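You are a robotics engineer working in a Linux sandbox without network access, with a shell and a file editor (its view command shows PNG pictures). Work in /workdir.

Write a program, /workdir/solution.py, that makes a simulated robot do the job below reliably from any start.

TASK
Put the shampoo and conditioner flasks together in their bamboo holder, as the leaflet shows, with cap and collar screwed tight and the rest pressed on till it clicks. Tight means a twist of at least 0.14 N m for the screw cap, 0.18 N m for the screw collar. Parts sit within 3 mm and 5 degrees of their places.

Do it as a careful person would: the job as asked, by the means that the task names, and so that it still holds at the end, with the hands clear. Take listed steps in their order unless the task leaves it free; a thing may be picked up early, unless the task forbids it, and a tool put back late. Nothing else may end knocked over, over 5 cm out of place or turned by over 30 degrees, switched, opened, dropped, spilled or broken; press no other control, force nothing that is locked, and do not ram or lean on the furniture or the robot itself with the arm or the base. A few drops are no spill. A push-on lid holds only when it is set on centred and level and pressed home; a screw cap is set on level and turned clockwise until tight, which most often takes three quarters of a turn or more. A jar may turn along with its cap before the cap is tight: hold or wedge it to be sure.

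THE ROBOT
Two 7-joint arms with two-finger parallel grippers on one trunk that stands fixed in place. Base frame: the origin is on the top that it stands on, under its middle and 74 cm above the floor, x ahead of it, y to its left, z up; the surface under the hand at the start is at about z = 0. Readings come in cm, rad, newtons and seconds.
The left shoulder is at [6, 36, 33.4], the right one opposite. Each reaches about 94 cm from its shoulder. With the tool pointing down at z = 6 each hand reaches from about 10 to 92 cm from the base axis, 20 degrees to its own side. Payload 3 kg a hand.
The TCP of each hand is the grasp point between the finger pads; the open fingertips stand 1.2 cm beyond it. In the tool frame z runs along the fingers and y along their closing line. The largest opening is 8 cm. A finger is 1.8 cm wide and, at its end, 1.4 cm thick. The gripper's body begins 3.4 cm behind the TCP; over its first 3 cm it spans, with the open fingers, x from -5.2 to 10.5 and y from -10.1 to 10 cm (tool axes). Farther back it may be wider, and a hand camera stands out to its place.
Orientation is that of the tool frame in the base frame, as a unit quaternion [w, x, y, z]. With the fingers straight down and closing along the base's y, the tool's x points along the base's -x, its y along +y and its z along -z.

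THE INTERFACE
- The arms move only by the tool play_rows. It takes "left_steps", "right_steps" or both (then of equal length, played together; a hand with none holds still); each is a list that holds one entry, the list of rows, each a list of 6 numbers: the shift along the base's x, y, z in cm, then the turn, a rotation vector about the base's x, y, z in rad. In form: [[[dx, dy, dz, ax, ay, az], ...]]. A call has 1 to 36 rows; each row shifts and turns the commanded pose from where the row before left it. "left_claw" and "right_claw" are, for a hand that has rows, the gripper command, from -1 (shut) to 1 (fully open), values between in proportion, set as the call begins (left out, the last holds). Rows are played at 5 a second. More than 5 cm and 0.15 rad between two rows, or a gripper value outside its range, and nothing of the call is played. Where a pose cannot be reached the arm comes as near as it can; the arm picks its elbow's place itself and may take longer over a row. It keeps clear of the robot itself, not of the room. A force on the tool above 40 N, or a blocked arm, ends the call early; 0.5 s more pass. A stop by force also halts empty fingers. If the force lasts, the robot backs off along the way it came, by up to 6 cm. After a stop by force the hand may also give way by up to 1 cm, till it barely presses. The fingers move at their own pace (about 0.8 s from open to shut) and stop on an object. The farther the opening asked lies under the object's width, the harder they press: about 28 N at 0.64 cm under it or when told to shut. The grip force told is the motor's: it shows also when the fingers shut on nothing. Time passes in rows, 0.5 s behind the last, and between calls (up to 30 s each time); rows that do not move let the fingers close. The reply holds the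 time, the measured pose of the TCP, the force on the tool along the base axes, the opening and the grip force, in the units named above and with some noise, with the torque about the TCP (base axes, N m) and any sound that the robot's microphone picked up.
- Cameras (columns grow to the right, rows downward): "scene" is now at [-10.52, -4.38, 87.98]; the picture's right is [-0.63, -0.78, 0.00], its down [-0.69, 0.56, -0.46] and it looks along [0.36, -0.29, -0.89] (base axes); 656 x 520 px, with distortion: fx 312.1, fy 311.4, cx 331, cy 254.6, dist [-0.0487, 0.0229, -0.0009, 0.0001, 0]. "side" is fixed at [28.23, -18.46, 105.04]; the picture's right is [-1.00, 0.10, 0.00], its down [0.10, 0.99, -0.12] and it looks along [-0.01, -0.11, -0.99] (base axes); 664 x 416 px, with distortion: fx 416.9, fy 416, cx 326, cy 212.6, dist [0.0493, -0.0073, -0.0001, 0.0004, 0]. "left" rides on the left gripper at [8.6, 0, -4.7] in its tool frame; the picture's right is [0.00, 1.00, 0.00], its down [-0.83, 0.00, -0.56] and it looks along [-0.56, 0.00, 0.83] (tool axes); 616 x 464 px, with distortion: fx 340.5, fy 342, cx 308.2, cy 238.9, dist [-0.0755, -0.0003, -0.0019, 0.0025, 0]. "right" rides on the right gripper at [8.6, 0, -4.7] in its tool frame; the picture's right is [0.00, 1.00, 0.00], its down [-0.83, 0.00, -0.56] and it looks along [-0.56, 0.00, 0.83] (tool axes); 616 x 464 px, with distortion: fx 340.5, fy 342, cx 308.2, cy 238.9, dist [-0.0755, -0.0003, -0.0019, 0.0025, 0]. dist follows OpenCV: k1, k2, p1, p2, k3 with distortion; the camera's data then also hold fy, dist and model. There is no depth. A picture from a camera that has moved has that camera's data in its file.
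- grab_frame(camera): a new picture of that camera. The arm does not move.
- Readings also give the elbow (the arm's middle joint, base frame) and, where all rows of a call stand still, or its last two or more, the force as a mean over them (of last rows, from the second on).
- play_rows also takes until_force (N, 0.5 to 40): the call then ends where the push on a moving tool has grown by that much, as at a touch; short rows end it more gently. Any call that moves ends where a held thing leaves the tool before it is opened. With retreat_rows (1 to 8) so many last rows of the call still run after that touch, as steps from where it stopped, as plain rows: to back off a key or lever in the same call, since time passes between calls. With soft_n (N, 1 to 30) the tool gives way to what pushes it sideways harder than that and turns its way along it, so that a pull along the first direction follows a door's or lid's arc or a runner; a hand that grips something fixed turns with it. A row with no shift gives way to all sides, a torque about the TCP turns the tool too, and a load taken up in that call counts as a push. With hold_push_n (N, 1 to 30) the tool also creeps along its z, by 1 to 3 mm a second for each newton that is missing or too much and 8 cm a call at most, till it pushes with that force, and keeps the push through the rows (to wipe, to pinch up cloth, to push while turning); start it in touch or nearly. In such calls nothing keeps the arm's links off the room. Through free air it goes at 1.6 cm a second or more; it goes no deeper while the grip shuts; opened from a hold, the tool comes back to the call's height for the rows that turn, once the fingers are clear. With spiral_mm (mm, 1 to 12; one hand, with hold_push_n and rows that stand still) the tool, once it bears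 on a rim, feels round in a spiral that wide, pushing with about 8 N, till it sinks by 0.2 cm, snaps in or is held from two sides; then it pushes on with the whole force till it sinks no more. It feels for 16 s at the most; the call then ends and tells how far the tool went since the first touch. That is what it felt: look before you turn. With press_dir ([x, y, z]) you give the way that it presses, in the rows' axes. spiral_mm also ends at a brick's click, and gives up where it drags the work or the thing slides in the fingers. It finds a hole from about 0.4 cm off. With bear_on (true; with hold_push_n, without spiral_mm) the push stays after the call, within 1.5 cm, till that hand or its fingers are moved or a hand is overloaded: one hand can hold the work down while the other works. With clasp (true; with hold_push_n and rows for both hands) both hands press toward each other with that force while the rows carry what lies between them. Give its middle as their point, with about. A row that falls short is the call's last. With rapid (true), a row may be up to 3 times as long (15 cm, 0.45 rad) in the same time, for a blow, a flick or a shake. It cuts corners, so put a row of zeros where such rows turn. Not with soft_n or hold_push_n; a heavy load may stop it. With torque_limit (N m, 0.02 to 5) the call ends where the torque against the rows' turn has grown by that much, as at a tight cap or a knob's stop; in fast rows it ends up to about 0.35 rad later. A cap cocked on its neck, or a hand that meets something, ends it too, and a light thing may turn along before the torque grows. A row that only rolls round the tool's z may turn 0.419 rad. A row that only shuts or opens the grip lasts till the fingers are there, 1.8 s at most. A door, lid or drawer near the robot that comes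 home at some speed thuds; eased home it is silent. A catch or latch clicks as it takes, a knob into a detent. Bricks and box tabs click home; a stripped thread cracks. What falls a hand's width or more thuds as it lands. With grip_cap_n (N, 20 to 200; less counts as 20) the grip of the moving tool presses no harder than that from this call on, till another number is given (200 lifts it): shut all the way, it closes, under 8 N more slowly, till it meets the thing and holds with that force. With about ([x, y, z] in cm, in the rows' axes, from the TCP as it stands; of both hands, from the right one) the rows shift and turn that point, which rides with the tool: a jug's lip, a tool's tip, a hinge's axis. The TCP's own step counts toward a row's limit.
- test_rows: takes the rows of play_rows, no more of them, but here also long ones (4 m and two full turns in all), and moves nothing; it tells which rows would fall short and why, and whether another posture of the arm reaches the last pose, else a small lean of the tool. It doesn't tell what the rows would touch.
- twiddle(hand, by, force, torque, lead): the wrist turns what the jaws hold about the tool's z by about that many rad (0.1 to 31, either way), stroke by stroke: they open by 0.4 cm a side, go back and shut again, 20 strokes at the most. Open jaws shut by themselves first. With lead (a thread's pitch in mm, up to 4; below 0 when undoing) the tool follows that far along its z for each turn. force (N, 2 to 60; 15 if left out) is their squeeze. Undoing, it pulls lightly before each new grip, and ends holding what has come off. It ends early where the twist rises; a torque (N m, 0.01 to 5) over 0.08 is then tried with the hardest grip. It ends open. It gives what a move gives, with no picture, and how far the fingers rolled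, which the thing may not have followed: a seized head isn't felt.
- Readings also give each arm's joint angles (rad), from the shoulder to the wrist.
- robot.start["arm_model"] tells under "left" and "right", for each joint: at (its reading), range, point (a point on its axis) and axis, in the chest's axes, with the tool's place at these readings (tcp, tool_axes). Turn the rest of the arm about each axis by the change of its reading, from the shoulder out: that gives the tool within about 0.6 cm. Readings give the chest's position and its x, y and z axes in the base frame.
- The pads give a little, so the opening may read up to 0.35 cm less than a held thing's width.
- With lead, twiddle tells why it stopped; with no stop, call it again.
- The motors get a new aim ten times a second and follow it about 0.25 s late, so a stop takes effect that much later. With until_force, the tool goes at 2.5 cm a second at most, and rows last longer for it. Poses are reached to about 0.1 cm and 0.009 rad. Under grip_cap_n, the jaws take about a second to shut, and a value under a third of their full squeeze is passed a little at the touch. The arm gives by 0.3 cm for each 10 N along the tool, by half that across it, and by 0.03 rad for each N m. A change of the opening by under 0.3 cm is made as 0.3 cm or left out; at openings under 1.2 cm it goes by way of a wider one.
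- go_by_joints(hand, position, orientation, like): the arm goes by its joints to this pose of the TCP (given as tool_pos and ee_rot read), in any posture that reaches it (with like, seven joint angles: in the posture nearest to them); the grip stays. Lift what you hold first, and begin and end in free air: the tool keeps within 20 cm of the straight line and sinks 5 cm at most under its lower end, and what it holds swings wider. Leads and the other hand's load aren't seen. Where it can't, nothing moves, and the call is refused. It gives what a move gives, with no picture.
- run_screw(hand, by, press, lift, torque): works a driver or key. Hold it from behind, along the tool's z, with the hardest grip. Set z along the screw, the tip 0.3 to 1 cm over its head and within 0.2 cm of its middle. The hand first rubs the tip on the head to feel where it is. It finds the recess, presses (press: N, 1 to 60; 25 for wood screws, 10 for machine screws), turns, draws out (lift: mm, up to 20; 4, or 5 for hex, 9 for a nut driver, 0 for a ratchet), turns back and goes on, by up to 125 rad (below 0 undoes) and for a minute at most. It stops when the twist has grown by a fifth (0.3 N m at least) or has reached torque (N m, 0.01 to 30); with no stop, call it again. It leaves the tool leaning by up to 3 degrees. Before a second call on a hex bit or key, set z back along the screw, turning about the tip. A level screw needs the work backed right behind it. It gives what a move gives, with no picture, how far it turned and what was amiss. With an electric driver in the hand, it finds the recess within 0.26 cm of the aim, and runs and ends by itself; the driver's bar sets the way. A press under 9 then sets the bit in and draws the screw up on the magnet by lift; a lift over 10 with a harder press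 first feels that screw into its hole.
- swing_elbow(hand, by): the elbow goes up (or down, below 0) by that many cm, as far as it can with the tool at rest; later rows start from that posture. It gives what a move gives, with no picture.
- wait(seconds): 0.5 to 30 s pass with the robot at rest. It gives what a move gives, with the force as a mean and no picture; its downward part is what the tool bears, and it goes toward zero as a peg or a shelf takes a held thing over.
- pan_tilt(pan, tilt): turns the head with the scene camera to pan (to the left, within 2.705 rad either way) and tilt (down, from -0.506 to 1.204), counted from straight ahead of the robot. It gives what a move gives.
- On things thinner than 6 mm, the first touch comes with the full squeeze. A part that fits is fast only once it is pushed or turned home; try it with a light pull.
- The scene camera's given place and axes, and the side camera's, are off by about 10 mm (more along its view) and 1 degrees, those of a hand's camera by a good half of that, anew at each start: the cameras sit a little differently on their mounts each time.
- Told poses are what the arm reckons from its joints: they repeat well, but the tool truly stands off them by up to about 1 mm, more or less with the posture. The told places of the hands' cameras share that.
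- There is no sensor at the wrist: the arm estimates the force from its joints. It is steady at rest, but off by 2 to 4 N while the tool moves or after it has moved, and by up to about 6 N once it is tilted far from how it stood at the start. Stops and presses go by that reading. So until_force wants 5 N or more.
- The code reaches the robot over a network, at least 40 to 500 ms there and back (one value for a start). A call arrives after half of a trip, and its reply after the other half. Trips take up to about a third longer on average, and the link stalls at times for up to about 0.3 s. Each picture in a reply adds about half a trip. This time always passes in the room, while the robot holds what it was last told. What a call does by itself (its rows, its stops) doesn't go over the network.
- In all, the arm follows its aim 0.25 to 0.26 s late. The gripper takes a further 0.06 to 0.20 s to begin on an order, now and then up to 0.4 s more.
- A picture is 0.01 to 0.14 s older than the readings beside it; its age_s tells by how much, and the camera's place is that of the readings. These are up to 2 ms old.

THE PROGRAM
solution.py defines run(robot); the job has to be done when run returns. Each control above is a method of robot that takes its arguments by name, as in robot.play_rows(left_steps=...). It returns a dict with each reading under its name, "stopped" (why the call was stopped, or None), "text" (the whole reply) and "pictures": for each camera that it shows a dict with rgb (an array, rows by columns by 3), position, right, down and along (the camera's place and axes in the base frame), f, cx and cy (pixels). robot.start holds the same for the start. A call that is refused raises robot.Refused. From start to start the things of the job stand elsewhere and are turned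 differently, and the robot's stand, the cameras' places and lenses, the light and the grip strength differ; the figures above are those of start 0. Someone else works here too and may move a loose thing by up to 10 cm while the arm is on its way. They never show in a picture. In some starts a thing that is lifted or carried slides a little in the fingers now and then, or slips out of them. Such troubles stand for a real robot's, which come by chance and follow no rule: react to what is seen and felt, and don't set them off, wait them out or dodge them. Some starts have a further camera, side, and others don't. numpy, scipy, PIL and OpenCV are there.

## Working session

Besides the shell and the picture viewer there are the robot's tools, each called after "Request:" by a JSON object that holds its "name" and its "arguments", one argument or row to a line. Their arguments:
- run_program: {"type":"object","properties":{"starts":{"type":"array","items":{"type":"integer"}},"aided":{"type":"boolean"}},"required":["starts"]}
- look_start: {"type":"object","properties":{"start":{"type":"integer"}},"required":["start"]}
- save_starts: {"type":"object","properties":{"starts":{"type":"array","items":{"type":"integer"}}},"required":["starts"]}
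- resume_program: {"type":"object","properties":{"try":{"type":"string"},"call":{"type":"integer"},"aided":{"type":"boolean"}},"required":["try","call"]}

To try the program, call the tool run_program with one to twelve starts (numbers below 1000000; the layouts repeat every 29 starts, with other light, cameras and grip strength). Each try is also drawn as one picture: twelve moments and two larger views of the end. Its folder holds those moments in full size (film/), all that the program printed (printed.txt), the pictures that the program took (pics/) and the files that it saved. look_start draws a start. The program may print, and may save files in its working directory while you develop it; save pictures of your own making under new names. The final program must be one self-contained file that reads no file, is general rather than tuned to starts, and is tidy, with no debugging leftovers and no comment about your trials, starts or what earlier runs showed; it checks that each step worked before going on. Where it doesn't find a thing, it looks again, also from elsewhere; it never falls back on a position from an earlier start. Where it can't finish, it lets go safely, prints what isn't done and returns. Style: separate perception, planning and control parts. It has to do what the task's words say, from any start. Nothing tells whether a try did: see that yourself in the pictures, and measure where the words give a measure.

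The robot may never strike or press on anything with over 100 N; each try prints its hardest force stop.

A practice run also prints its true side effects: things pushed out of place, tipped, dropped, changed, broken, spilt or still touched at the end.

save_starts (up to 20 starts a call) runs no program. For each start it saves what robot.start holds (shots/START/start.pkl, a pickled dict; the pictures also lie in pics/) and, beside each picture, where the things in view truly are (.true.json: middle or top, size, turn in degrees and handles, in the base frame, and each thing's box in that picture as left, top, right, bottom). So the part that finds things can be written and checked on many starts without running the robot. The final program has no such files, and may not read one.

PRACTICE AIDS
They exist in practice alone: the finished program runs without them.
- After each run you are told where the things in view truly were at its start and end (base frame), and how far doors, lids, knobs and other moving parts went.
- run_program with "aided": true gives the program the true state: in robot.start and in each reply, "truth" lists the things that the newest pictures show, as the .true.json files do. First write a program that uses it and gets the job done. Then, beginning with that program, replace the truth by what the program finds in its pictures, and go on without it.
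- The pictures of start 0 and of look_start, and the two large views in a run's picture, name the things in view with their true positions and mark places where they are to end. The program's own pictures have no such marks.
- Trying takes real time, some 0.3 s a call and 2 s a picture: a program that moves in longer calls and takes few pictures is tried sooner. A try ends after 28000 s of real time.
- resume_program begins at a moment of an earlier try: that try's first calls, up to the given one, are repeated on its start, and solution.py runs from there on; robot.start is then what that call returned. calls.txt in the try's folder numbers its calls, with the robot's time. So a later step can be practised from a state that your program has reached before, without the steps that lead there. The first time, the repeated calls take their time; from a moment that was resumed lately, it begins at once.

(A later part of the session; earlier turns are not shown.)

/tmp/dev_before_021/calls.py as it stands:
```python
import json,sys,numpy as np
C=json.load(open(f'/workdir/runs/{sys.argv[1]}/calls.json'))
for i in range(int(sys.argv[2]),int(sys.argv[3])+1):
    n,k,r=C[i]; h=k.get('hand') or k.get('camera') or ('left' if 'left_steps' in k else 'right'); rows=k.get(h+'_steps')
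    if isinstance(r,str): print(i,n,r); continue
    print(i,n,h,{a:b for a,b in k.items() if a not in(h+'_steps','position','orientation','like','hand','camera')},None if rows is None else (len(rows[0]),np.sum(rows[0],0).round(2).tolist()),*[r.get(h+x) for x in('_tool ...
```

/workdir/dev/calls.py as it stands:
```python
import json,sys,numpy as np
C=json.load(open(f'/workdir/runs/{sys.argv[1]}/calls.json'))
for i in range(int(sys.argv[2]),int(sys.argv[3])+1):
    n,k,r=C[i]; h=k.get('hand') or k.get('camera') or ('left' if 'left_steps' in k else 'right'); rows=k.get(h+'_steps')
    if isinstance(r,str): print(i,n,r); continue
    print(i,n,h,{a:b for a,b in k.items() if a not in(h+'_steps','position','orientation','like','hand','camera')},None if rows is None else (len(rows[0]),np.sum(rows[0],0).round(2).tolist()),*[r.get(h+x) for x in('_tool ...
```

Request:
{"name": "run_program", "arguments": {
  "starts": [203,181,183,184,185,172,160,175]
}}

```text
start 203: the program ran to its end; ended at 823 s after 446 calls; force stops 0; side effects: none; picture: runs/023_start203/film.png
truly, at the start (base frame, cm): flask holder middle [29.8, -22.0, 2.1], turned -45.0 degrees; shampoo flask middle [18.2, -6.6, 7.6], turned 43.0 degrees; conditioner flask middle [44.3, -39.0, 7.6], turned -147.0 degrees; inner vial middle [46.0, -28.6, 2.4], turned -95.0 degrees; neck plug middle [37.7, -10.6, 0.9], turned 162.0 degrees; screw cap middle [13.5, -24.9, 1.2], turned 24.0 degrees; oval compartment middle [7.4, -16.0, 2.1], turned 137.0 degrees; short flask top middle [11.6, 1.3, 1.2], turned -152.0 degrees; nozzle insert middle [20.3, -31.1, 1.0], turned -135.0 degrees; screw collar middle [45.5, -50.0, 0.9], turned 138.0 degrees; tall flask top middle [29.2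, -42.3, 2.1], turned -81.0 degrees; leaflet middle [60.0, -2.0, 13.3], turned -36.0 degrees
truly, at the end (base frame, cm): flask holder middle [29.8, -22.0, 2.1], turned -45.0 degrees; shampoo flask middle [26.5, -18.1, 8.9], turned 134.0 degrees; conditioner flask middle [33.8, -25.5, 8.9], turned 134.0 degrees; inner vial middle [33.9, -25.5, 15.1], turned -100.0 degrees; neck plug middle [26.5, -18.1, 16.4], turned 155.0 degrees; screw cap middle [26.5, -18.1, 16.4], turned -69.0 degrees; oval compartment middle [26.5, -18.1, 16.8], turned 134.0 degrees; short flask top middle [26.5, -18.1, 19.3], turned -46.0 degrees; nozzle insert middle [33.9, -25.5, 17.9], turned -138.0 degrees; screw collar middle [33.8, -25.5, 16.0], turned 144.0 degrees; tall flask top middle [33.8, -25.5, 17.3], turned -46.0 degrees
Both flasks are put together in their holder.
cpu 95 robot time 822.8 views 81 calls 443 MB 312
BAD 0 LOST 0 REFUSED 0 again [] CHECK unaided

start 181: the program ran to its end; ended at 1123 s after 572 calls; force stops 0; side effects: none; picture: runs/023_start181/film.png
truly, at the start (base frame, cm): flask holder middle [38.8, -29.9, 2.1], turned -127.0 degrees; shampoo flask middle [21.2, 4.4, 7.6], turned -44.0 degrees; conditioner flask middle [20.6, -26.6, 7.6], turned -120.0 degrees; inner vial middle [56.4, -26.2, 2.4], turned -160.0 degrees; neck plug middle [10.4, -15.4, 0.9], turned 147.0 degrees; screw cap middle [32.3, 0.4, 1.2], turned 134.0 degrees; oval compartment middle [37.6, -6.8, 2.1], turned 81.0 degrees; short flask top middle [2.4, -19.3, 1.2], turned -165.0 degrees; nozzle insert middle [40.1, -46.4, 1.0], turned 124.0 degrees; screw collar middle [47.3, -54.4, 0.9], turned -34.0 degrees; tall flask top middle [62.2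, -33.1, 2.1], turned 180.0 degrees; leaflet middle [58.6, -1.4, 13.3], turned -36.0 degrees
truly, at the end (base frame, cm): flask holder middle [38.8, -29.9, 2.1], turned -127.0 degrees; shampoo flask middle [42.2, -26.0, 8.9], turned -128.0 degrees; conditioner flask middle [35.9, -34.2, 8.9], turned -128.0 degrees; inner vial middle [35.9, -34.2, 15.1], turned 174.0 degrees; neck plug middle [42.2, -26.0, 16.4], turned -161.0 degrees; screw cap middle [42.2, -26.0, 16.4], turned 114.0 degrees; oval compartment middle [42.2, -26.0, 16.8], turned 51.0 degrees; short flask top middle [42.2, -26.0, 19.3], turned -128.0 degrees; nozzle insert middle [35.9, -34.2, 17.9], turned -146.0 degrees; screw collar middle [35.9, -34.2, 16.0], turned 40.0 degrees; tall flask top middle [35.9, -34.2, 17.3], turned -127.0 degrees
screw collar: the screw collar slipped in the fingers
screw collar: things have moved about the screw collar
screw collar: things have moved about the screw collar
oval compartment: the oval compartment slipped in the fingers
oval compartment: the oval compartment slipped in the fingers
Both flasks are put together in their holder.
cpu 144 robot time 1121.9 views 96 calls 569 MB 279
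BAD 0 LOST 0 REFUSED 0 again [] CHECK unaided

start 183: the program ran to its end; ended at 1099 s after 542 calls; force stops 0; side effects: none; picture: runs/023_start183/film.png
truly, at the start (base frame, cm): flask holder middle [37.1, -24.4, 2.1], turned 138.0 degrees; shampoo flask middle [33.6, 0.8, 7.6], turned -12.0 degrees; conditioner flask middle [32.3, -45.8, 7.6], turned -103.0 degrees; inner vial middle [57.5, -26.8, 2.4], turned 154.0 degrees; neck plug middle [33.3, -35.0, 0.9], turned -26.0 degrees; screw cap middle [7.5, -2.5, 1.2], turned 45.0 degrees; oval compartment middle [11.9, -19.3, 2.1], turned -50.0 degrees; short flask top middle [40.7, -13.9, 1.2], turned 127.0 degrees; nozzle insert middle [42.8, -38.3, 1.0], turned -24.0 degrees; screw collar middle [60.5, -37.6, 0.9], turned 17.0 degrees; tall flask top middle [23.7, -38.6, 2.1], turned 107.0 degrees; leaflet middle [52.3, 5.4, 13.3], turned -43.0 degrees
truly, at the end (base frame, cm): flask holder middle [37.1, -24.4, 2.1], turned 138.0 degrees; shampoo flask middle [40.7, -28.1, 8.9], turned -42.0 degrees; conditioner flask middle [33.0, -21.2, 8.9], turned -44.0 degrees; inner vial middle [33.0, -21.1, 15.1], turned 78.0 degrees; neck plug middle [40.7, -28.1, 16.4], turned -8.0 degrees; screw cap middle [40.7, -28.1, 16.4], turned 93.0 degrees; oval compartment middle [40.7, -28.1, 16.8], turned -42.0 degrees; short flask top middle [40.7, -28.1, 19.3], turned 138.0 degrees; nozzle insert middle [33.0, -21.1, 17.9], turned 65.0 degrees; screw collar middle [33.0, -21.2, 16.0], turned 132.0 degrees; tall flask top middle [33.0, -21.2, 17.3], turned -43.0 degrees
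neck plug: the left arm has no way (it found no way there; nothing moved)
screw collar: the left hand fell short (stopped in row 10 (left hand): the force on the tool changed by as muc
screw collar: things have moved about the screw collar
oval compartment: the oval compartment did not go on
Both flasks are put together in their holder.
cpu 138 robot time 1097.9 views 93 calls 539 MB 282
BAD 0 LOST 0 REFUSED 4 again [] CHECK unaided

start 184: the program ran to its end; ended at 1115 s after 533 calls; force stops 0; side effects: none; picture: runs/023_start184/film.png
truly, at the start (base frame, cm): flask holder middle [32.2, -21.8, 2.1], turned -50.0 degrees; shampoo flask middle [23.6, 0.1, 7.6], turned 58.0 degrees; conditioner flask middle [45.1, -36.8, 7.6], turned -152.0 degrees; inner vial middle [25.8, -38.4, 2.4], turned 58.0 degrees; neck plug middle [16.1, -23.3, 0.9], turned 36.0 degrees; screw cap middle [3.2, -23.3, 1.2], turned 139.0 degrees; oval compartment middle [9.2, -8.1, 2.1], turned 39.0 degrees; short flask top middle [42.2, -12.7, 1.2], turned 34.0 degrees; nozzle insert middle [28.9, -50.6, 1.0], turned -107.0 degrees; screw collar middle [57.5, -32.2, 0.9], turned 92.0 degrees; tall flask top middle [47.6, -49.0, 2.1], turned 101.0 degrees; leaflet middle [52.6, 1.4, 13.3], turned -41.0 degrees
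truly, at the end (base frame, cm): flask holder middle [32.2, -21.8, 2.1], turned -50.0 degrees; shampoo flask middle [29.1, -17.6, 8.9], turned 131.0 degrees; conditioner flask middle [35.8, -25.5, 8.9], turned 130.0 degrees; inner vial middle [35.8, -25.4, 15.1], turned 95.0 degrees; neck plug middle [29.1, -17.6, 16.4], turned 50.0 degrees; screw cap middle [29.1, -17.6, 16.4], turned 177.0 degrees; oval compartment middle [29.1, -17.6, 16.8], turned -50.0 degrees; short flask top middle [29.1, -17.6, 19.3], turned -49.0 degrees; nozzle insert middle [35.8, -25.4, 17.9], turned 53.0 degrees; screw collar middle [35.8, -25.5, 16.0], turned 79.0 degrees; tall flask top middle [35.8, -25.5, 17.3], turned -51.0 degrees
shampoo flask: the holder is not where it was
nozzle insert: the nozzle insert is not in the grip as it should be
Both flasks are put together in their holder.
cpu 135 robot time 1113.2 views 93 calls 530 MB 294
BAD 0 LOST 4 REFUSED 0 again [] CHECK unaided

start 185: the program ran to its end; ended at 1116 s after 520 calls; force stops 0; side effects: none; picture: runs/023_start185/film.png
truly, at the start (base frame, cm): flask holder middle [24.8, -40.7, 2.1], turned 48.0 degrees; shampoo flask middle [26.0, -16.0, 7.6], turned 116.0 degrees; conditioner flask middle [48.3, -45.9, 7.6], turned -85.0 degrees; inner vial middle [65.7, -38.0, 2.4], turned 116.0 degrees; neck plug middle [31.9, 0.9, 0.9], turned -17.0 degrees; screw cap middle [36.4, -7.8, 1.2], turned -33.0 degrees; oval compartment middle [16.0, -2.0, 2.1], turned 156.0 degrees; short flask top middle [45.0, -14.0, 1.2], turned -2.0 degrees; nozzle insert middle [30.2, -51.1, 1.0], turned -57.0 degrees; screw collar middle [37.7, -21.5, 0.9], turned -12.0 degrees; tall flask top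 middle [43.0, -29.0, 2.1], turned 151.0 degrees; leaflet middle [56.1, 0.8, 13.3], turned -39.0 degrees
truly, at the end (base frame, cm): flask holder middle [28.4, -34.6, 2.1], turned 48.0 degrees; shampoo flask middle [24.7, -38.2, 8.9], turned -132.0 degrees; conditioner flask middle [31.5, -30.4, 8.9], turned 46.0 degrees; inner vial middle [31.6, -30.4, 15.1], turned -178.0 degrees; neck plug middle [24.7, -38.2, 16.4], turned -148.0 degrees; screw cap middle [24.7, -38.2, 16.4], turned -62.0 degrees; oval compartment middle [24.7, -38.2, 16.8], turned 48.0 degrees; short flask top middle [24.7, -38.2, 19.3], turned 49.0 degrees; nozzle insert middle [31.6, -30.4, 17.9], turned -5.0 degrees; screw collar middle [31.5, -30.4, 16.0], turned -33.0 degrees; tall flask top middle [31.5, -30.4, 17.3], turned -135.0 degrees
nozzle insert: the nozzle insert is not in the grip as it should be
Both flasks are put together in their holder.
cpu 158 robot time 1114.7 views 87 calls 517 MB 282
BAD 0 LOST 0 REFUSED 0 again [] CHECK unaided

start 172: the program ran to its end; ended at 940 s after 502 calls; force stops 0; side effects: none; picture: runs/023_start172/film.png
truly, at the start (base frame, cm): flask holder middle [36.0, 25.7, 2.1], turned -138.0 degrees; shampoo flask middle [44.8, 15.2, 7.6], turned 116.0 degrees; conditioner flask middle [17.5, 24.6, 7.6], turned 60.0 degrees; inner vial middle [13.8, 1.9, 2.4], turned 155.0 degrees; neck plug middle [63.0, 37.2, 0.9], turned -49.0 degrees; screw cap middle [35.7, 50.1, 1.2], turned 108.0 degrees; oval compartment middle [59.3, 50.6, 2.1], turned -173.0 degrees; short flask top middle [54.1, 34.5, 1.2], turned -148.0 degrees; nozzle insert middle [6.5, 22.0, 1.0], turned 90.0 degrees; screw collar middle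 [39.8, 42.1, 0.9], turned -48.0 degrees; tall flask top middle [22.1, 5.4, 2.1], turned 91.0 degrees; leaflet middle [57.8, -0.2, 13.3], turned -130.0 degrees
truly, at the end (base frame, cm): flask holder middle [36.0, 25.7, 2.1], turned -138.0 degrees; shampoo flask middle [40.1, 28.9, 8.9], turned -138.0 degrees; conditioner flask middle [32.4, 21.9, 8.9], turned 40.0 degrees; inner vial middle [32.4, 22.0, 15.1], turned -173.0 degrees; neck plug middle [40.1, 28.9, 16.4], turned -8.0 degrees; screw cap middle [40.1, 28.9, 16.4], turned 16.0 degrees; oval compartment middle [40.1, 28.9, 16.8], turned -138.0 degrees; short flask top middle [40.1, 28.9, 19.3], turned -138.0 degrees; nozzle insert middle [32.4, 22.0, 17.9], turned 177.0 degrees; screw collar middle [32.4, 21.9, 16.0], turned -116.0 degrees; tall flask top middle [32.4, 21.9, 17.3], turned -140.0 degrees
nozzle insert: things have moved about the nozzle insert
Both flasks are put together in their holder.
cpu 112 robot time 939.6 views 86 calls 499 MB 284
BAD 0 LOST 1 REFUSED 0 again [] CHECK unaided

start 160: the program ran to its end; ended at 231 s after 78 calls; force stops 0; side effects: none; picture: runs/023_start160/film.png
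truly, at the start (base frame, cm): flask holder middle [24.5, -14.5, 2.1], turned -46.0 degrees; shampoo flask middle [25.5, 1.0, 7.6], turned 150.0 degrees; conditioner flask middle [45.3, -33.0, 7.6], turned -70.0 degrees; inner vial middle [35.5, -6.8, 2.4], turned -56.0 degrees; neck plug middle [20.3, 8.4, 0.9], turned 130.0 degrees; screw cap middle [19.1, 14.2, 1.2], turned 178.0 degrees; oval compartment middle [11.0, -23.6, 2.1], turned -39.0 degrees; short flask top middle [20.7, -25.8, 1.2], turned 52.0 degrees; nozzle insert middle [62.3, -31.2, 1.0], turned -116.0 degrees; screw collar middle [18.4, -39.2, 0.9], turned -50.0 degrees; tall flask top middle [42.6, -16.0, 2.1], turned 147.0 degrees; leaflet middle [53.0, 4.6, 13.3], turned -39.0 degrees
truly, at the end (base frame, cm): flask holder middle [24.5, -14.5, 2.1], turned -46.0 degrees; shampoo flask middle [25.5, 1.0, 7.6], turned 150.0 degrees; conditioner flask middle [45.3, -33.0, 7.6], turned -70.0 degrees; inner vial middle [35.5, -6.8, 2.4], turned -56.0 degrees; neck plug middle [20.3, 8.4, 0.9], turned 130.0 degrees; screw cap middle [19.1, 14.2, 1.2], turned 178.0 degrees; oval compartment middle [11.0, -23.6, 2.1], turned -39.0 degrees; short flask top middle [20.7, -25.8, 1.2], turned 52.0 degrees; nozzle insert middle [62.3, -31.2, 1.0], turned -116.0 degrees; screw collar middle [17.7, -39.6, 0.9], turned -43.0 degrees; tall flask top middle [42.6, -16.0, 2.1], turned 147.0 degrees
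shampoo flask: the screw collar slipped in the fingers
shampoo flask: the right arm has no way (it found no way there; nothing moved)
shampoo flask: the right arm has no way (it found no way there; nothing moved)
shampoo flask: the right arm has no way (it found no way there; nothing moved)
shampoo flask: the right arm has no way (it found no way there; nothing moved)
shampoo flask: the right arm has no way (it found no way there; nothing moved)
shampoo flask: the right arm has no way (it found no way there; nothing moved)
shampoo flask: the right arm has no way (it found no way there; nothing moved)
Stopped: the shampoo flask could not be fitted.
Not done: shampoo flask, conditioner flask, neck plug, inner vial, screw cap, nozzle insert, screw collar, ova
cpu 157 robot time 230.6 views 13 calls 75 MB 257
BAD 0 LOST 0 REFUSED 28 again [] CHECK unaided

start 175: the program ran to its end; ended at 947 s after 405 calls; force stops 0; side effects: none; picture: runs/023_start175/film.png
truly, at the start (base frame, cm): flask holder middle [29.1, -26.7, 2.1], turned 73.0 degrees; shampoo flask middle [29.7, 0.3, 7.6], turned -26.0 degrees; conditioner flask middle [54.9, -39.1, 7.6], turned -2.0 degrees; inner vial middle [7.2, -24.3, 2.4], turned -66.0 degrees; neck plug middle [6.6, -11.3, 0.9], turned 78.0 degrees; screw cap middle [10.5, -5.9, 1.2], turned 172.0 degrees; oval compartment middle [15.6, 3.7, 2.1], turned -50.0 degrees; short flask top middle [23.8, -9.9, 1.2], turned 8.0 degrees; nozzle insert middle [47.6, -22.5, 1.0], turned 125.0 degrees; screw collar middle [41.1, -14.7, 0.9], turned -101.0 degrees; tall flask top middle [46.8, -31.6, 2.1], turned -129.0 degrees; leaflet middle [62.0, -10.1, 13.3], turned -40.0 degrees
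truly, at the end (base frame, cm): flask holder middle [29.1, -26.7, 2.1], turned 73.0 degrees; shampoo flask middle [27.1, -31.5, 8.9], turned -107.0 degrees; conditioner flask middle [30.2, -21.6, 8.9], turned 71.0 degrees; inner vial middle [30.2, -21.6, 15.1], turned -38.0 degrees; neck plug middle [27.1, -31.5, 16.4], turned 136.0 degrees; screw cap middle [27.1, -31.5, 16.4], turned -121.0 degrees; oval compartment middle [27.1, -31.5, 16.8], turned -106.0 degrees; short flask top middle [27.1, -31.5, 19.3], turned -106.0 degrees; nozzle insert middle [30.2, -21.6, 17.9], turned 122.0 degrees; screw collar middle [30.2, -21.6, 16.0], turned -128.0 degrees; tall flask top middle [30.2, -21.6, 17.3], turned -108.0 degrees
Both flasks are put together in their holder.
cpu 92 robot time 945.0 views 69 calls 402 MB 257
BAD 0 LOST 0 REFUSED 0 again [] CHECK unaided
```

```bash
cd /workdir; cut -c1-210 runs/023_start160/log.txt | sed -n 18,62p; python3 dev/calls.py 023_start160 28 52 | cut -c1-250
```

```text
#13 t=36.6 look_at 
   v3 leaflet refined 
   mount left [ 0.284 -0.326  0.645  0.007 -0.005  0.003] holder 
#15 t=40.4 look_at 
#17 t=52.4 look_at 
   v7 found nozzle insert [ 62.3 -31.2   1. ] tilt 0 
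#19 t=57.5 look_at 
#21 t=61.6 carry_out screw collar left cost 19.2 lean 27 at [ 18.9 -39.2   1.7] spot [42. -6.  0.]
   v9 sight screw collar by [-0.03  0.02  0.08] 
  #30 play_rows left {'until_force': 14.0} t=81.7 p=[19.16, -39.15, 1.77] F=[1.0, -1.4, 0.9] o=5.09  
   v10 sight screw collar by [-0.08  0.02 -0.  ] 
  #37 play_rows left {} t=89.0 p=[20.21, -39.07, 6.65] F=[-0.3, -1.2, -0.7] o=1.79 stopped in row 3 (left hand): the held thing left the tool; the commanded pose is now the measured one 
#37 t=89.0 put_down 
shampoo flask: the screw collar slipped in the fingers
#40 t=92.8 look_at 
   v11 found screw collar [ 17.7 -39.6   0.8] tilt 0 
#42 t=94.8 look_at 
#44 t=97.9 carry_out oval compartment left cost 10.4 lean 48 at [ 11.4 -23.3   2.7] spot [ 52.  -20.1   2.1]
  #45 go_by_joints REFUSED it found no way there; nothing moved
  #47 go_by_joints REFUSED it found no way there; nothing moved
  #49 go_by_joints REFUSED it found no way there; nothing moved
  #50 go_by_joints REFUSED it found no way there; nothing moved
shampoo flask: the right arm has no way (it found no way there; nothing moved)
#50 t=123.6 carry_out oval compartment left cost 10.4 lean 48 at [ 11.4 -23.3   2.7] spot [ 52.  -20.1   2.1]
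  #51 go_by_joints REFUSED it found no way there; nothing moved
  #52 go_by_joints REFUSED it found no way there; nothing moved
  #53 go_by_joints REFUSED it found no way there; nothing moved
  #54 go_by_joints REFUSED it found no way there; nothing moved
shampoo flask: the right arm has no way (it found no way there; nothing moved)
#54 t=123.6 carry_out oval compartment left cost 10.4 lean 48 at [ 11.4 -23.3   2.7] spot [ 52.  -20.1   2.1]
  #55 go_by_joints REFUSED it found no way there; nothing moved
  #56 go_by_joints REFUSED it found no way there; nothing moved
  #57 go_by_joints REFUSED it found no way there; nothing moved
  #58 go_by_joints REFUSED it found no way there; nothing moved
shampoo flask: the right arm has no way (it found no way there; nothing moved)
#58 t=123.6 carry_out oval compartment left cost 10.4 lean 48 at [ 11.4 -23.3   2.7] spot [ 52.  -20.1   2.1]
  #59 go_by_joints REFUSED it found no way there; nothing moved
  #60 go_by_joints REFUSED it found no way there; nothing moved
  #61 go_by_joints REFUSED it found no way there; nothing moved
  #62 go_by_joints REFUSED it found no way there; nothing moved
shampoo flask: the right arm has no way (it found no way there; nothing moved)
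#62 t=123.6 carry_out short flask top left cost 3.3 lean 0 at [ 20.7 -25.9   1.7] spot [ 54. -22.   0.]
  #63 go_by_joints REFUSED it found no way there; nothing moved
  #64 go_by_joints REFUSED it found no way there; nothing moved
  #65 go_by_joints REFUSED it found no way there; nothing moved
28 grab_frame left {} None None None None None 
29 play_rows left {} (2, [-1.8, -0.54, -4.06, 0.0, -0.0, 0.0]) [21.0, -38.65, 5.56] [0.3, 0.0, -0.1] 5.09 [0.866, 1.215, 0.686, 1.124, -0.209, 0.986, -1.592] 
30 play_rows left {'until_force': 14.0} (9, [-1.91, -0.54, -3.86, -0.01, 0.0, -0.0]) [19.16, -39.15, 1.77] [1.0, -1.4, 0.9] 5.09 [0.909, 1.29, 0.672, 1.087, -0.218, 0.934, -1.597] 
31 grab_frame left {} None None None None None 
32 play_rows left {} (2, [-0.07, -0.04, -0.07, 0.0, 0.0, -0.0]) [19.11, -39.25, 1.69] [1.4, -1.2, 0.4] 5.09 [0.913, 1.299, 0.674, 1.07, -0.215, 0.946, -1.6] 
33 play_rows left {} (2, [-0.02, 0.06, 0.01, -0.0, -0.01, -0.0]) [19.05, -39.12, 1.67] [1.1, -1.8, 0.3] 5.09 [0.908, 1.288, 0.67, 1.093, -0.22, 0.93, -1.595] 
34 play_rows left {} (2, [0.04, -0.07, 0.03, 0.0, 0.0, -0.0]) [19.1, -39.26, 1.78] [0.7, -1.2, 0.0] 5.09 [0.911, 1.292, 0.67, 1.082, -0.218, 0.935, -1.595] 
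35 play_rows left {'left_claw': -1.0} (1, [0.0, 0.0, 0.0, 0.0, 0.0, 0.0]) [19.07, -39.25, 1.75] [0.3, -2.1, -0.3] 3.58 [0.918, 1.295, 0.668, 1.068, -0.22, 0.951, -1.595] 
36 play_rows left {} (1, [0.0, 0.0, 0.8, 0.0, 0.0, 0.0]) [19.06, -39.16, 2.55] [0.2, -0.9, -0.4] 3.58 [0.911, 1.276, 0.672, 1.086, -0.218, 0.953, -1.59] 
37 play_rows left {} (3, [1.13, 0.19, 4.06, -0.0, 0.0, -0.0]) [20.21, -39.07, 6.65] [-0.3, -1.2, -0.7] 1.79 [0.874, 1.208, 0.695, 1.117, -0.204, 1.002, -1.592] stopped in row 3 (left hand): the held thing left the tool; the commanded pose is now the 
38 play_rows left {} (3, [2.14, -0.99, 2.84, -0.03, -0.03, 0.03]) [22.35, -40.08, 9.48] [-0.3, -0.5, -0.4] 0.0 [0.873, 1.182, 0.691, 1.077, -0.206, 1.018, -1.583] 
39 play_rows left {'left_claw': -1.0} (1, [0.0, 0.0, 0.0, 0.0, 0.0, 0.0]) [22.34, -40.09, 9.5] [-0.2, -0.4, -0.3] 0.0 [0.873, 1.182, 0.691, 1.077, -0.206, 1.018, -1.583] 
40 play_rows left {'left_claw': 0.28} (1, [0.0, 0.0, 0.0, 0.0, 0.0, 0.0]) [22.34, -40.08, 9.49] [-0.4, -0.5, -0.4] 5.12 [0.873, 1.182, 0.691, 1.077, -0.206, 1.018, -1.583] 
41 go_by_joints left {} None [30.87, -31.92, 26.09] [0.1, -0.7, 0.4] 5.12 [1.059, 0.627, 0.216, 1.361, -0.133, 1.168, -0.801] 
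42 grab_frame left {} None None None None None 
43 go_by_joints left {} None [25.97, -39.65, 20.99] [1.4, 0.7, 0.8] 5.12 [1.016, 1.016, 0.588, 0.925, -0.508, 1.319, -1.653] 
44 grab_frame left {} None None None None None 
45 go_by_joints it found no way there; nothing moved
46 go_by_joints right {} None [-44.48, -82.02, 27.5] [1.4, -0.5, -0.2] 8.0 [-2.34, 0.503, -0.079, 1.497, 0.038, 1.204, -0.82] 
47 go_by_joints it found no way there; nothing moved
48 go_by_joints right {} None [-37.02, -89.07, 27.44] [-0.5, 1.4, 0.2] 8.0 [-2.224, 0.504, -0.035, 1.496, 0.017, 1.204, -0.81] 
49 go_by_joints it found no way there; nothing moved
50 go_by_joints it found no way there; nothing moved
51 go_by_joints it found no way there; nothing moved
52 go_by_joints it found no way there; nothing moved
```

View /workdir/runs/023_start160/film.png

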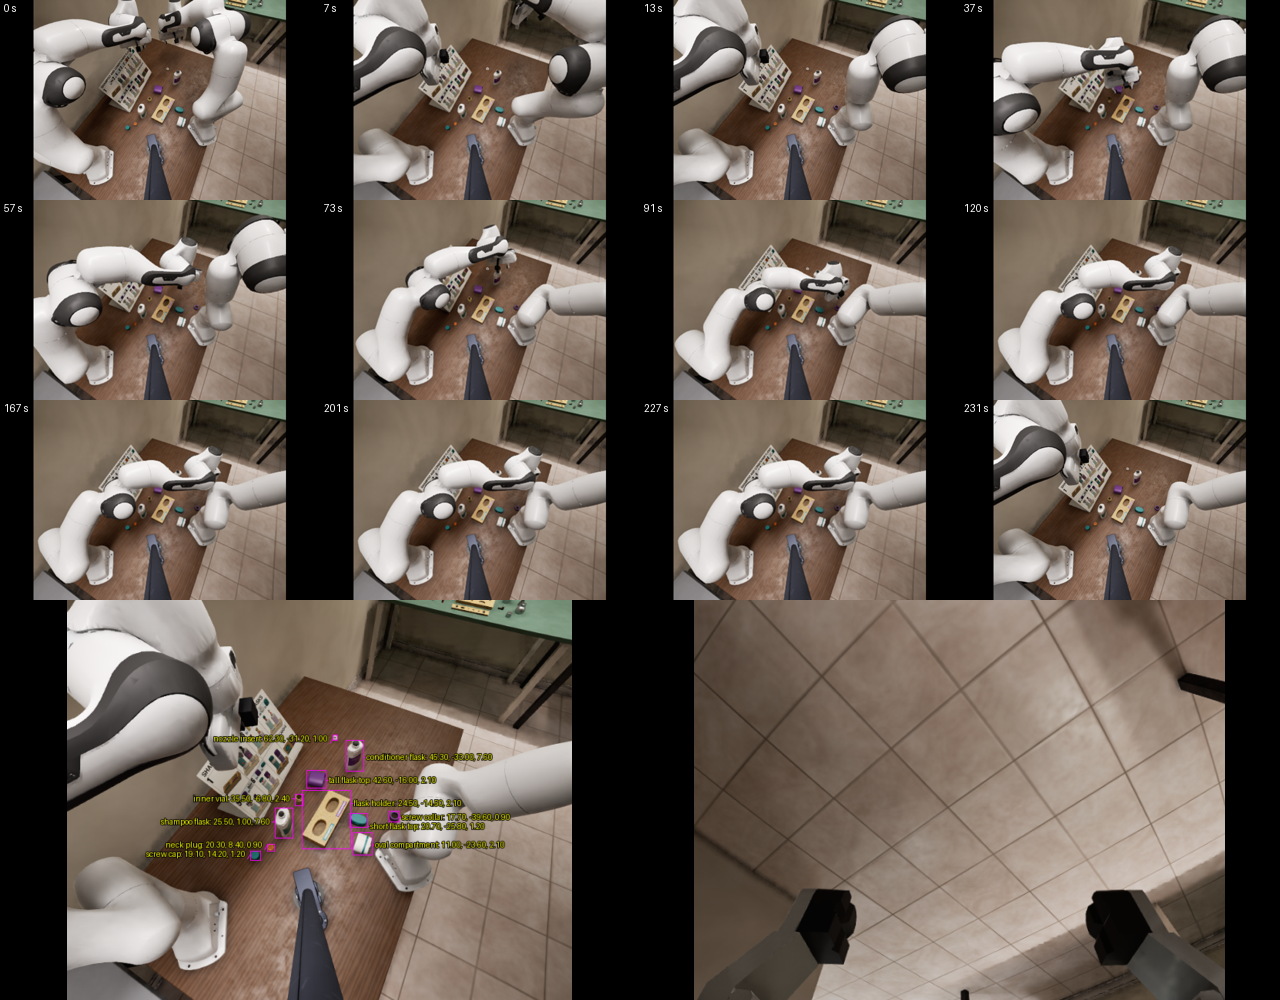

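```bash
cd /workdir; grep -n -B3 -A6 "REFUSED" runs/023_start183/log.txt | cut -c1-170 | head -24; echo; grep -n -B5 -A8 "fell short" runs/023_start183/log.txt | cut -c1-190; echo; grep -n -B32 "did not go on" runs/023_start183/log.txt | cut -c1-190
```

```text
49-#90 t=199.8 confirm conditioner flask
50-   v20 rise conditioner flask 0.06 
51-#91 t=199.8 carry_out neck plug left cost 1.1 lean 0 at [ 33.3 -35.1   2.1] spot None
52:  #93 go_by_joints REFUSED it found no way there; nothing moved
53:  #95 go_by_joints REFUSED it found no way there; nothing moved
54:  #97 go_by_joints REFUSED it found no way there; nothing moved
55:  #99 go_by_joints REFUSED it found no way there; nothing moved
56-neck plug: the left arm has no way (it found no way there; nothing moved)
57-#99 t=208.3 carry_out neck plug left cost 2.0 lean 0 at [ 33.3 -35.1   2.1] spot None
58-   v21 sight neck plug by [-0.07  0.01 -0.01] 
59-  #105 play_rows left {'until_force': 14.0} t=221.0 p=[33.29, -35.1, 2.05] F=[0.8, -0.2, 1.1] o=3.78  
60-   v22 sight neck plug by [-0.15 -0.    0.09] 
61-#110 t=226.6 fit neck plug

139-  #308 play_rows right {'until_force': 6.0} t=618.6 p=[31.94, -3.99, 1.56] F=[-0.1, 1.4, -0.8] o=3.59 stopped in row 7 TOUCH 
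140-   v54 sight screw collar by [-0.05  0.03  0.  ] 
141-#311 t=621.3 carry_out screw collar left cost 1.4 lean 0 at [31.9 -4.   1.6] spot None
142-   v55 sight screw collar by [-0.02  0.07 -0.01] 
143-  #320 play_rows left {'until_force': 14.0} t=641.2 p=[32.01, -3.9, 2.93] F=[0.1, 1.2, 3.8] o=5.16 stopped in row 10 TOUCH 
144:screw collar: the left hand fell short (stopped in row 10 (left hand): the force on the tool changed by as much as was asked; the commanded pose now lies on the row's line, as far along 
145-#321 t=642.5 carry_out screw collar left cost 0.4 lean 0 at [31.9 -3.9  1.6] spot None
146-   v56 MOVED screw collar by [ 4.3 -3.3 -0.   0.  -0.  -2.1] 
147-screw collar: things have moved about the screw collar
148-#324 t=647.5 carry_out screw collar left cost 0.5 lean 0 at [36.3 -7.2  1.6] spot None
149-   v57 sight screw collar by [0.01 0.02 0.  ] 
150-  #329 play_rows left {'until_force': 14.0} t=656.6 p=[36.22, -7.12, 1.58] F=[-0.8, 1.9, 1.0] o=5.16  
151-   v58 sight screw collar by [-0.01  0.02 -0.17] 
152-#336 t=664.8 fit screw collar

140-   v54 sight screw collar by [-0.05  0.03  0.  ] 
141-#311 t=621.3 carry_out screw collar left cost 1.4 lean 0 at [31.9 -4.   1.6] spot None
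142-   v55 sight screw collar by [-0.02  0.07 -0.01] 
143-  #320 play_rows left {'until_force': 14.0} t=641.2 p=[32.01, -3.9, 2.93] F=[0.1, 1.2, 3.8] o=5.16 stopped in row 10 TOUCH 
144-screw collar: the left hand fell short (stopped in row 10 (left hand): the force on the tool changed by as much as was asked; the commanded pose now lies on the row's line, as far along 
145-#321 t=642.5 carry_out screw collar left cost 0.4 lean 0 at [31.9 -3.9  1.6] spot None
146-   v56 MOVED screw collar by [ 4.3 -3.3 -0.   0.  -0.  -2.1] 
147-screw collar: things have moved about the screw collar
148-#324 t=647.5 carry_out screw collar left cost 0.5 lean 0 at [36.3 -7.2  1.6] spot None
149-   v57 sight screw collar by [0.01 0.02 0.  ] 
150-  #329 play_rows left {'until_force': 14.0} t=656.6 p=[36.22, -7.12, 1.58] F=[-0.8, 1.9, 1.0] o=5.16  
151-   v58 sight screw collar by [-0.01  0.02 -0.17] 
152-#336 t=664.8 fit screw collar
153-   v59 sight conditioner flask by [-0.04 -0.11 -0.  ] 
154-   v59 held screw collar by [-0.06  0.01 -0.02] [1. 0. 0.] 
155-  #344 play_rows left {'until_force': 7.0} t=679.9 p=[33.14, -21.23, 17.39] F=[0.2, 1.3, 2.6] o=3.59 stopped in row 16 TOUCH 
156-  #349 twiddle left {'by': 15} t=746.8 p=[32.81, -21.23, 16.87] F=[0.1, 0.8, 0.0] o=5.59 the twist at the wrist rose to the torque asked for ['fingers rolled: 12.968', 'strokes: 7']
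157-#350 t=748.3 confirm screw collar
158-   v60 rise screw collar -0.14 
159-#351 t=748.3 carry_out oval compartment left cost 16.1 lean 27 at [ 12.4 -19.    2.7] spot [20.7 -6.   2.1]
160-   v61 sight oval compartment by [-0.    0.04  0.01] 
161-  #358 play_rows left {'until_force': 14.0} t=770.3 p=[12.47, -19.0, 2.76] F=[-0.1, 0.8, 2.2] o=7.99  
162-   v62 sight oval compartment by [ 0.07  0.04 -0.  ] 
163-#365 t=778.1 put_down 
164-   v63 held oval compartment by [ 0.03 -0.   -0.06] [-1.  0. -0.] 
165-  #371 play_rows left {'until_force': 6.0} t=787.4 p=[18.63, -6.0, 2.66] F=[-0.9, 2.1, 0.9] o=6.75 stopped in row 7 TOUCH 
166-   v64 sight oval compartment by [ 0.04 -0.14 -0.01] 
167-#374 t=789.9 carry_out oval compartment left cost 12.5 lean 25 at [18.  -6.1  2.1] spot None
168-   v65 sight oval compartment by [-0.07  0.01  0.  ] 
169-  #379 play_rows left {'until_force': 14.0} t=805.7 p=[17.9, -6.05, 2.12] F=[-0.9, 1.4, 0.7] o=7.94  
170-   v66 sight oval compartment by [-0.02  0.05  0.01] 
171-#386 t=813.9 fit oval compartment
172:oval compartment: the oval compartment did not go on
```

```bash
cd /workdir; for s in 184 185; do grep -n -B5 -A9 "not in the grip" runs/023_start$s/log.txt | cut -c1-170; echo; done; grep -h "carry_out nozzle" runs/023*/log.txt | grep -v "spot None" | cut -c1-130
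```

```text
135-   v52 rise screw cap -0.21 
136-#263 t=558.3 carry_out nozzle insert right cost 7.5 lean 42 at [ 29.4 -51.1   2.4] spot [ 50. -22.   0.]
137-   v53 sight nozzle insert by [0.06 0.11 0.  ] 
138-  #273 play_rows right {'until_force': 14.0} t=585.2 p=[29.5, -51.09, 2.3] F=[1.6, 0.2, 2.0] o=4.07  
139-   v54 sight nozzle insert by [-0.01 -0.01 -0.  ] 
140:nozzle insert: the nozzle insert is not in the grip as it should be
141-#279 t=592.9 look_at 
142-   v55 found nozzle insert [ 27.5 -49.9   1. ] tilt 0 
143-#281 t=594.7 look_at 
144-#283 t=601.2 carry_out nozzle insert right cost 7.4 lean 42 at [ 28.  -50.2   2.4] spot [24. -2.  0.]
145-   v57 sight nozzle insert by [0.01 0.01 0.  ] 
146-  #288 play_rows right {'until_force': 14.0} t=618.1 p=[28.01, -50.17, 2.31] F=[1.3, 0.2, 1.3] o=4.0  
147-   v58 sight nozzle insert by [ 0.05 -0.02  0.  ] 
148-#293 t=623.6 put_down 
149-   v59 held nozzle insert by [-0.01 -0.    0.02] [ 0. -0.  0.] 

128-   v50 rise screw cap -0.09 
129-#273 t=615.0 carry_out nozzle insert right cost 7.3 lean 42 at [ 30.9 -51.5   2.4] spot [ 28. -14.   0.]
130-   v51 sight nozzle insert by [-0.16  0.08 -0.  ] 
131-  #284 play_rows right {'until_force': 14.0} t=644.0 p=[30.75, -51.43, 2.43] F=[1.3, -1.5, -1.1] o=4.06  
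132-   v52 sight nozzle insert by [ 0.02 -0.   -0.  ] 
133:nozzle insert: the nozzle insert is not in the grip as it should be
134-#292 t=653.4 look_at 
135-   v53 found nozzle insert [ 29.  -50.4   1. ] tilt 0 
136-#294 t=655.8 look_at 
137-#296 t=662.4 carry_out nozzle insert right cost 6.1 lean 42 at [ 29.5 -50.7   2.4] spot [ 28. -14.   0.]
138-   v55 sight nozzle insert by [-0.07  0.01 -0.  ] 
139-  #301 play_rows right {'until_force': 14.0} t=678.5 p=[29.47, -50.61, 2.46] F=[2.2, -0.5, -2.2] o=4.0  
140-   v56 sight nozzle insert by [ 0.04 -0.03 -0.  ] 
141-#307 t=684.9 put_down 
142-   v57 held nozzle insert by [-0.02 -0.    0.  ] [0. 0. 0.] 

#252 t=478.2 carry_out nozzle insert right cost 6.3 lean 15 at [ 6.6 21.6  2.4] spot [42. 12.  0.]
#273 t=517.9 carry_out nozzle insert right cost 14.4 lean 27 at [ 2.2 23.4  2.4] spot [36.  6.  0.]
#167 t=350.4 carry_out nozzle insert right cost 7.4 lean 27 at [ 40.6 -46.6   2.4] spot [22. -8.  0.]
#231 t=474.6 carry_out nozzle insert right cost 6.9 lean 27 at [ 43.3 -38.8   2.4] spot [32. -4.  0.]
#263 t=558.3 carry_out nozzle insert right cost 7.5 lean 42 at [ 29.4 -51.1   2.4] spot [ 50. -22.   0.]
#283 t=601.2 carry_out nozzle insert right cost 7.4 lean 42 at [ 28.  -50.2   2.4] spot [24. -2.  0.]
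#273 t=615.0 carry_out nozzle insert right cost 7.3 lean 42 at [ 30.9 -51.5   2.4] spot [ 28. -14.   0.]
#296 t=662.4 carry_out nozzle insert right cost 6.1 lean 42 at [ 29.5 -50.7   2.4] spot [ 28. -14.   0.]
#206 t=384.8 carry_out nozzle insert left cost 5.4 lean 15 at [ 20.6 -31.1   2.4] spot [ 40. -12.   0.]
```

```bash
cd /workdir; python3 dev/calls.py 023_start184 274 279 | cut -c1-150; python3 dev/calls.py 023_start184 289 293 | cut -c1-150; python3 dev/calls.py 023_start185 286 291 | cut -c1-150;  python3 dev/calls.py 023_start185 303 307 | cut -c1-150; sed -n 171,200p runs/023_start183/log.txt | cut -c1-170; grep -A12 "#252 t=478" runs/023_start172/log.txt | cut -c1-160; python3 dev/calls.py 023_start183 91 102 | cut -c1-200
```

```text
274 grab_frame right {} None None None None None 
275 play_rows right {} (2, [-0.08, 0.11, 0.05, 0.0, -0.0, 0.0]) [29.41, -50.95, 2.37] [1.0, -0.6, 2.1] 4.07 [-0.372, 0.387, -0.164, 2.56, 0.058, 0.932
276 play_rows right {'right_claw': -1.0} (1, [0.0, 0.0, 0.0, 0.0, 0.0, 0.0]) [29.41, -50.95, 2.37] [1.1, -0.1, 1.7] 0.0 [-0.37, 0.387, -0.164, 2.56, 0
277 play_rows right {'right_claw': 0.010000000000000009} (1, [0.0, 0.0, 0.0, 0.0, 0.0, 0.0]) [29.42, -50.95, 2.36] [1.3, -0.1, 1.8] 4.0 [-0.37, 0.387,
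278 play_rows right {} (3, [5.25, -2.96, 6.69, 0.0, 0.0, 0.0]) [34.73, -54.01, 9.12] [0.9, 0.4, -0.3] 4.0 [-0.363, 0.295, -0.18, 2.398, 0.026, 1.185, 
279 play_rows right {} (4, [0.0, 0.0, 9.16, 0.0, 0.0, 0.0]) [34.64, -53.93, 18.33] [0.7, -0.9, -0.4] 4.0 [-0.354, 0.073, -0.194, 2.391, -0.01, 1.408, 
289 grab_frame right {} None None None None None 
290 play_rows right {} (2, [-0.02, 0.02, 0.04, 0.01, -0.0, 0.0]) [28.0, -50.18, 2.42] [1.5, 0.4, 0.9] 4.0 [-0.337, 0.365, -0.195, 2.611, 0.072, 0.906,
291 play_rows right {'right_claw': -1.0} (1, [0.0, 0.0, 0.0, 0.0, 0.0, 0.0]) [28.0, -50.18, 2.41] [1.5, 0.4, 0.7] 1.11 [-0.337, 0.365, -0.195, 2.611, 
292 play_rows right {} (1, [0.0, 0.0, 0.8, 0.0, 0.0, 0.0]) [27.96, -50.17, 3.16] [1.1, -0.5, -0.2] 1.11 [-0.333, 0.34, -0.201, 2.62, 0.065, 0.923, -0.
293 play_rows right {} (3, [1.59, -0.91, 3.92, 0.0, -0.0, -0.0]) [29.61, -51.04, 7.15] [0.2, 0.5, 0.2] 1.11 [-0.326, 0.239, -0.216, 2.587, 0.035, 1.05
286 play_rows right {} (2, [-0.03, -0.02, -0.08, 0.0, -0.0, -0.01]) [30.72, -51.53, 2.33] [0.6, -1.8, -1.6] 4.06 [-0.367, 0.408, -0.166, 2.517, 0.07, 
287 play_rows right {} (2, [-0.0, 0.08, 0.02, -0.0, 0.0, 0.0]) [30.76, -51.43, 2.3] [0.6, -1.8, -1.9] 4.06 [-0.365, 0.408, -0.164, 2.517, 0.072, 0.956
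288 play_rows right {} (2, [-0.04, -0.02, 0.05, -0.0, 0.0, 0.0]) [30.74, -51.44, 2.34] [0.9, -2.2, -3.0] 4.06 [-0.36, 0.408, -0.168, 2.517, 0.061, 0.9
289 play_rows right {'right_claw': -1.0} (1, [0.0, 0.0, 0.0, 0.0, 0.0, 0.0]) [30.74, -51.43, 2.34] [0.9, -2.2, -2.9] 0.0 [-0.36, 0.408, -0.166, 2.517,
290 play_rows right {'right_claw': 0.010000000000000009} (1, [0.0, 0.0, 0.0, 0.0, 0.0, 0.0]) [30.74, -51.43, 2.33] [0.9, -2.2, -3.0] 4.0 [-0.36, 0.408
291 play_rows right {} (3, [5.25, -2.96, 6.69, 0.0, 0.0, 0.0]) [35.93, -54.38, 9.14] [2.5, -2.3, -3.2] 4.0 [-0.354, 0.321, -0.183, 2.356, 0.035, 1.204
303 play_rows right {} (2, [-0.03, -0.08, -0.11, 0.0, 0.0, 0.0]) [29.46, -50.71, 2.28] [1.8, -1.2, -2.2] 4.0 [-0.323, 0.394, -0.199, 2.56, 0.077, 0.93
304 play_rows right {} (2, [-0.02, 0.02, 0.07, -0.0, -0.0, -0.01]) [29.45, -50.71, 2.28] [1.9, -1.1, -2.2] 4.0 [-0.325, 0.394, -0.199, 2.56, 0.082, 0.
305 play_rows right {'right_claw': -1.0} (1, [0.0, 0.0, 0.0, 0.0, 0.0, 0.0]) [29.45, -50.69, 2.41] [2.5, -1.5, -0.7] 1.11 [-0.325, 0.386, -0.201, 2.56
306 play_rows right {} (1, [0.0, 0.0, 0.8, 0.0, 0.0, 0.0]) [29.41, -50.7, 3.18] [2.2, -0.8, -3.2] 1.11 [-0.321, 0.36, -0.206, 2.576, 0.073, 0.946, -0.
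307 play_rows right {} (3, [1.59, -0.88, 3.9, 0.0, 0.0, 0.0]) [31.01, -51.57, 7.08] [2.8, -1.3, -5.1] 1.11 [-0.314, 0.267, -0.22, 2.541, 0.045, 1.072,
#386 t=813.9 fit oval compartment
oval compartment: the oval compartment did not go on
#386 t=813.9 put_down 
   v67 held oval compartment by [-0.02  0.02 -0.03] [4. 0. 1.] 
  #392 play_rows left {'until_force': 6.0} t=826.4 p=[18.01, -6.14, 2.12] F=[-0.3, 0.9, 0.4] o=6.78 stopped in row 7 TOUCH 
   v68 sight oval compartment by [-0.04 -0.04  0.  ] 
#395 t=828.8 carry_out oval compartment left cost 9.6 lean 15 at [18.2 -6.4  2.7] spot [18. -0.  0.]
   v69 sight oval compartment by [ 0.05  0.1  -0.03] 
  #401 play_rows left {'until_force': 14.0} t=849.2 p=[18.1, -6.35, 2.65] F=[-0.5, 0.9, 0.0] o=7.99  
   v70 sight oval compartment by [ 0.26  0.16 -0.08] 
#407 t=856.9 put_down 
   v71 held oval compartment by [ 0.04 -0.   -0.02] [-5.  0. -0.] 
  #415 play_rows left {'until_force': 6.0} t=875.1 p=[18.46, -0.35, 3.46] F=[-0.2, 0.9, 1.1] o=6.75 stopped in row 6 TOUCH 
   v72 sight oval compartment by [ 0.53 -0.16 -0.1 ] 
#418 t=877.5 carry_out oval compartment left cost 1.1 lean 0 at [18.5 -0.2  2.8] spot None
   v73 sight oval compartment by [0.01 0.   0.  ] 
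  #423 play_rows left {'until_force': 14.0} t=889.3 p=[18.65, -0.18, 2.86] F=[-0.6, 1.5, 0.6] o=5.7  
   v74 sight oval compartment by [-0.04 -0.02 -0.  ] 
#430 t=897.3 fit oval compartment
   v75 sight shampoo flask by [ 0.06 -0.02 -0.  ] 
   v75 held oval compartment by [-0.05  0.   -0.02] [-0.  0. -0.] 
  #441 play_rows left {'until_force': 7.0} t=919.4 p=[40.76, -28.23, 17.04] F=[-1.0, 2.9, 2.4] o=4.24 stopped in row 17 TOUCH 
  #442 play_rows left {'hold_push_n': 16.0} t=921.1 p=[40.77, -28.33, 16.99] F=[-2.0, 5.1, 16.3] o=4.24  
  #443 play_rows left {'hold_push_n': 30.0} t=922.8 p=[40.81, -28.35, 16.88] F=[-3.9, 7.7, 29.3] o=4.24  ['heard: snap']
#445 t=926.2 confirm oval compartment
   v76 rise oval compartment 0.06 
#446 t=926.2 carry_out tall flask top left cost 8.1 lean 27 at [ 24.3 -38.6   2.7] spot [18. -6.  0.]
   v77 sight tall flask top by [-0.26 -0.01  0.01] 
  #453 play_rows left {'until_force': 14.0} t=945.9 p=[24.1, -38.53, 2.64] F=[-0.2, 1.5, 1.0] o=7.99  
   v78 sight tall flask top by [0. 0. 0.] 
#252 t=478.2 carry_out nozzle insert right cost 6.3 lean 15 at [ 6.6 21.6  2.4] spot [42. 12.  0.]
   v50 sight nozzle insert by [0.09 0.04 0.  ] 
  #259 play_rows right {'until_force': 14.0} t=495.4 p=[6.71, 21.45, 2.34] F=[2.8, -0.4, 1.6] o=4.03  
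   v51 LOST nozzle insert by [0. 0. 0. 0. 0. 0.] 
nozzle insert: things have moved about the nozzle insert
#262 t=498.4 look_at 
   v52 found nozzle insert [ 1.8 23.8  1. ] tilt 0 
#266 t=502.5 look_at 
#273 t=517.9 carry_out nozzle insert right cost 14.4 lean 27 at [ 2.2 23.4  2.4] spot [36.  6.  0.]
   v54 sight nozzle insert by [-0.2  -0.01 -0.  ] 
  #282 play_rows right {'until_force': 14.0} t=537.3 p=[1.91, 23.13, 2.29] F=[3.5, -0.4, 1.4] o=4.03  
   v55 sight nozzle insert by [-0.09  0.44 -0.02] 
#288 t=544.4 put_down 
91 grab_frame left {} None None None None None 
92 play_rows left {'left_claw': -0.0625} (1, [0.0, 0.0, 0.0, 0.0, 0.0, 0.0]) [28.27, -16.62, 19.51] [-0.1, 1.2, 1.6] 3.78 [0.972, 0.185, 0.171, 2.3, -2.007, 0.337, -0.873] 
93 go_by_joints it found no way there; nothing moved
94 go_by_joints left {} None [41.22, -26.71, 22.55] [0.3, 0.0, 0.1] 3.78 [1.127, 0.517, 0.017, 1.728, -0.937, 0.747, 0.396] 
95 go_by_joints it found no way there; nothing moved
96 go_by_joints left {} None [40.27, -29.81, 20.58] [-1.3, 1.2, -0.3] 3.78 [1.213, 0.684, -0.066, 1.44, -0.408, 0.953, 1.038] 
97 go_by_joints it found no way there; nothing moved
98 go_by_joints left {} None [37.47, -32.17, 19.61] [0.7, 1.2, 0.8] 3.78 [1.251, 0.764, -0.101, 1.302, -0.148, 1.045, 1.36] 
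99 go_by_joints it found no way there; nothing moved
100 play_rows left {'left_claw': -0.0625} (1, [0.0, 0.0, 0.0, 0.0, 0.0, 0.0]) [37.49, -32.16, 19.61] [0.6, 1.1, 0.9] 3.78 [1.251, 0.763, -0.101, 1.304, -0.148, 1.045, 1.356] 
101 go_by_joints left {} None [33.34, -35.11, 15.12] [1.3, 1.3, 1.4] 3.78 [1.1, 0.892, 0.157, 1.187, -0.138, 1.068, -1.878] 
102 go_by_joints left {} None [33.29, -35.11, 11.15] [0.3, 0.5, -0.2] 3.78 [1.1, 0.953, 0.157, 1.18, -0.15, 1.021, -1.873] 
```

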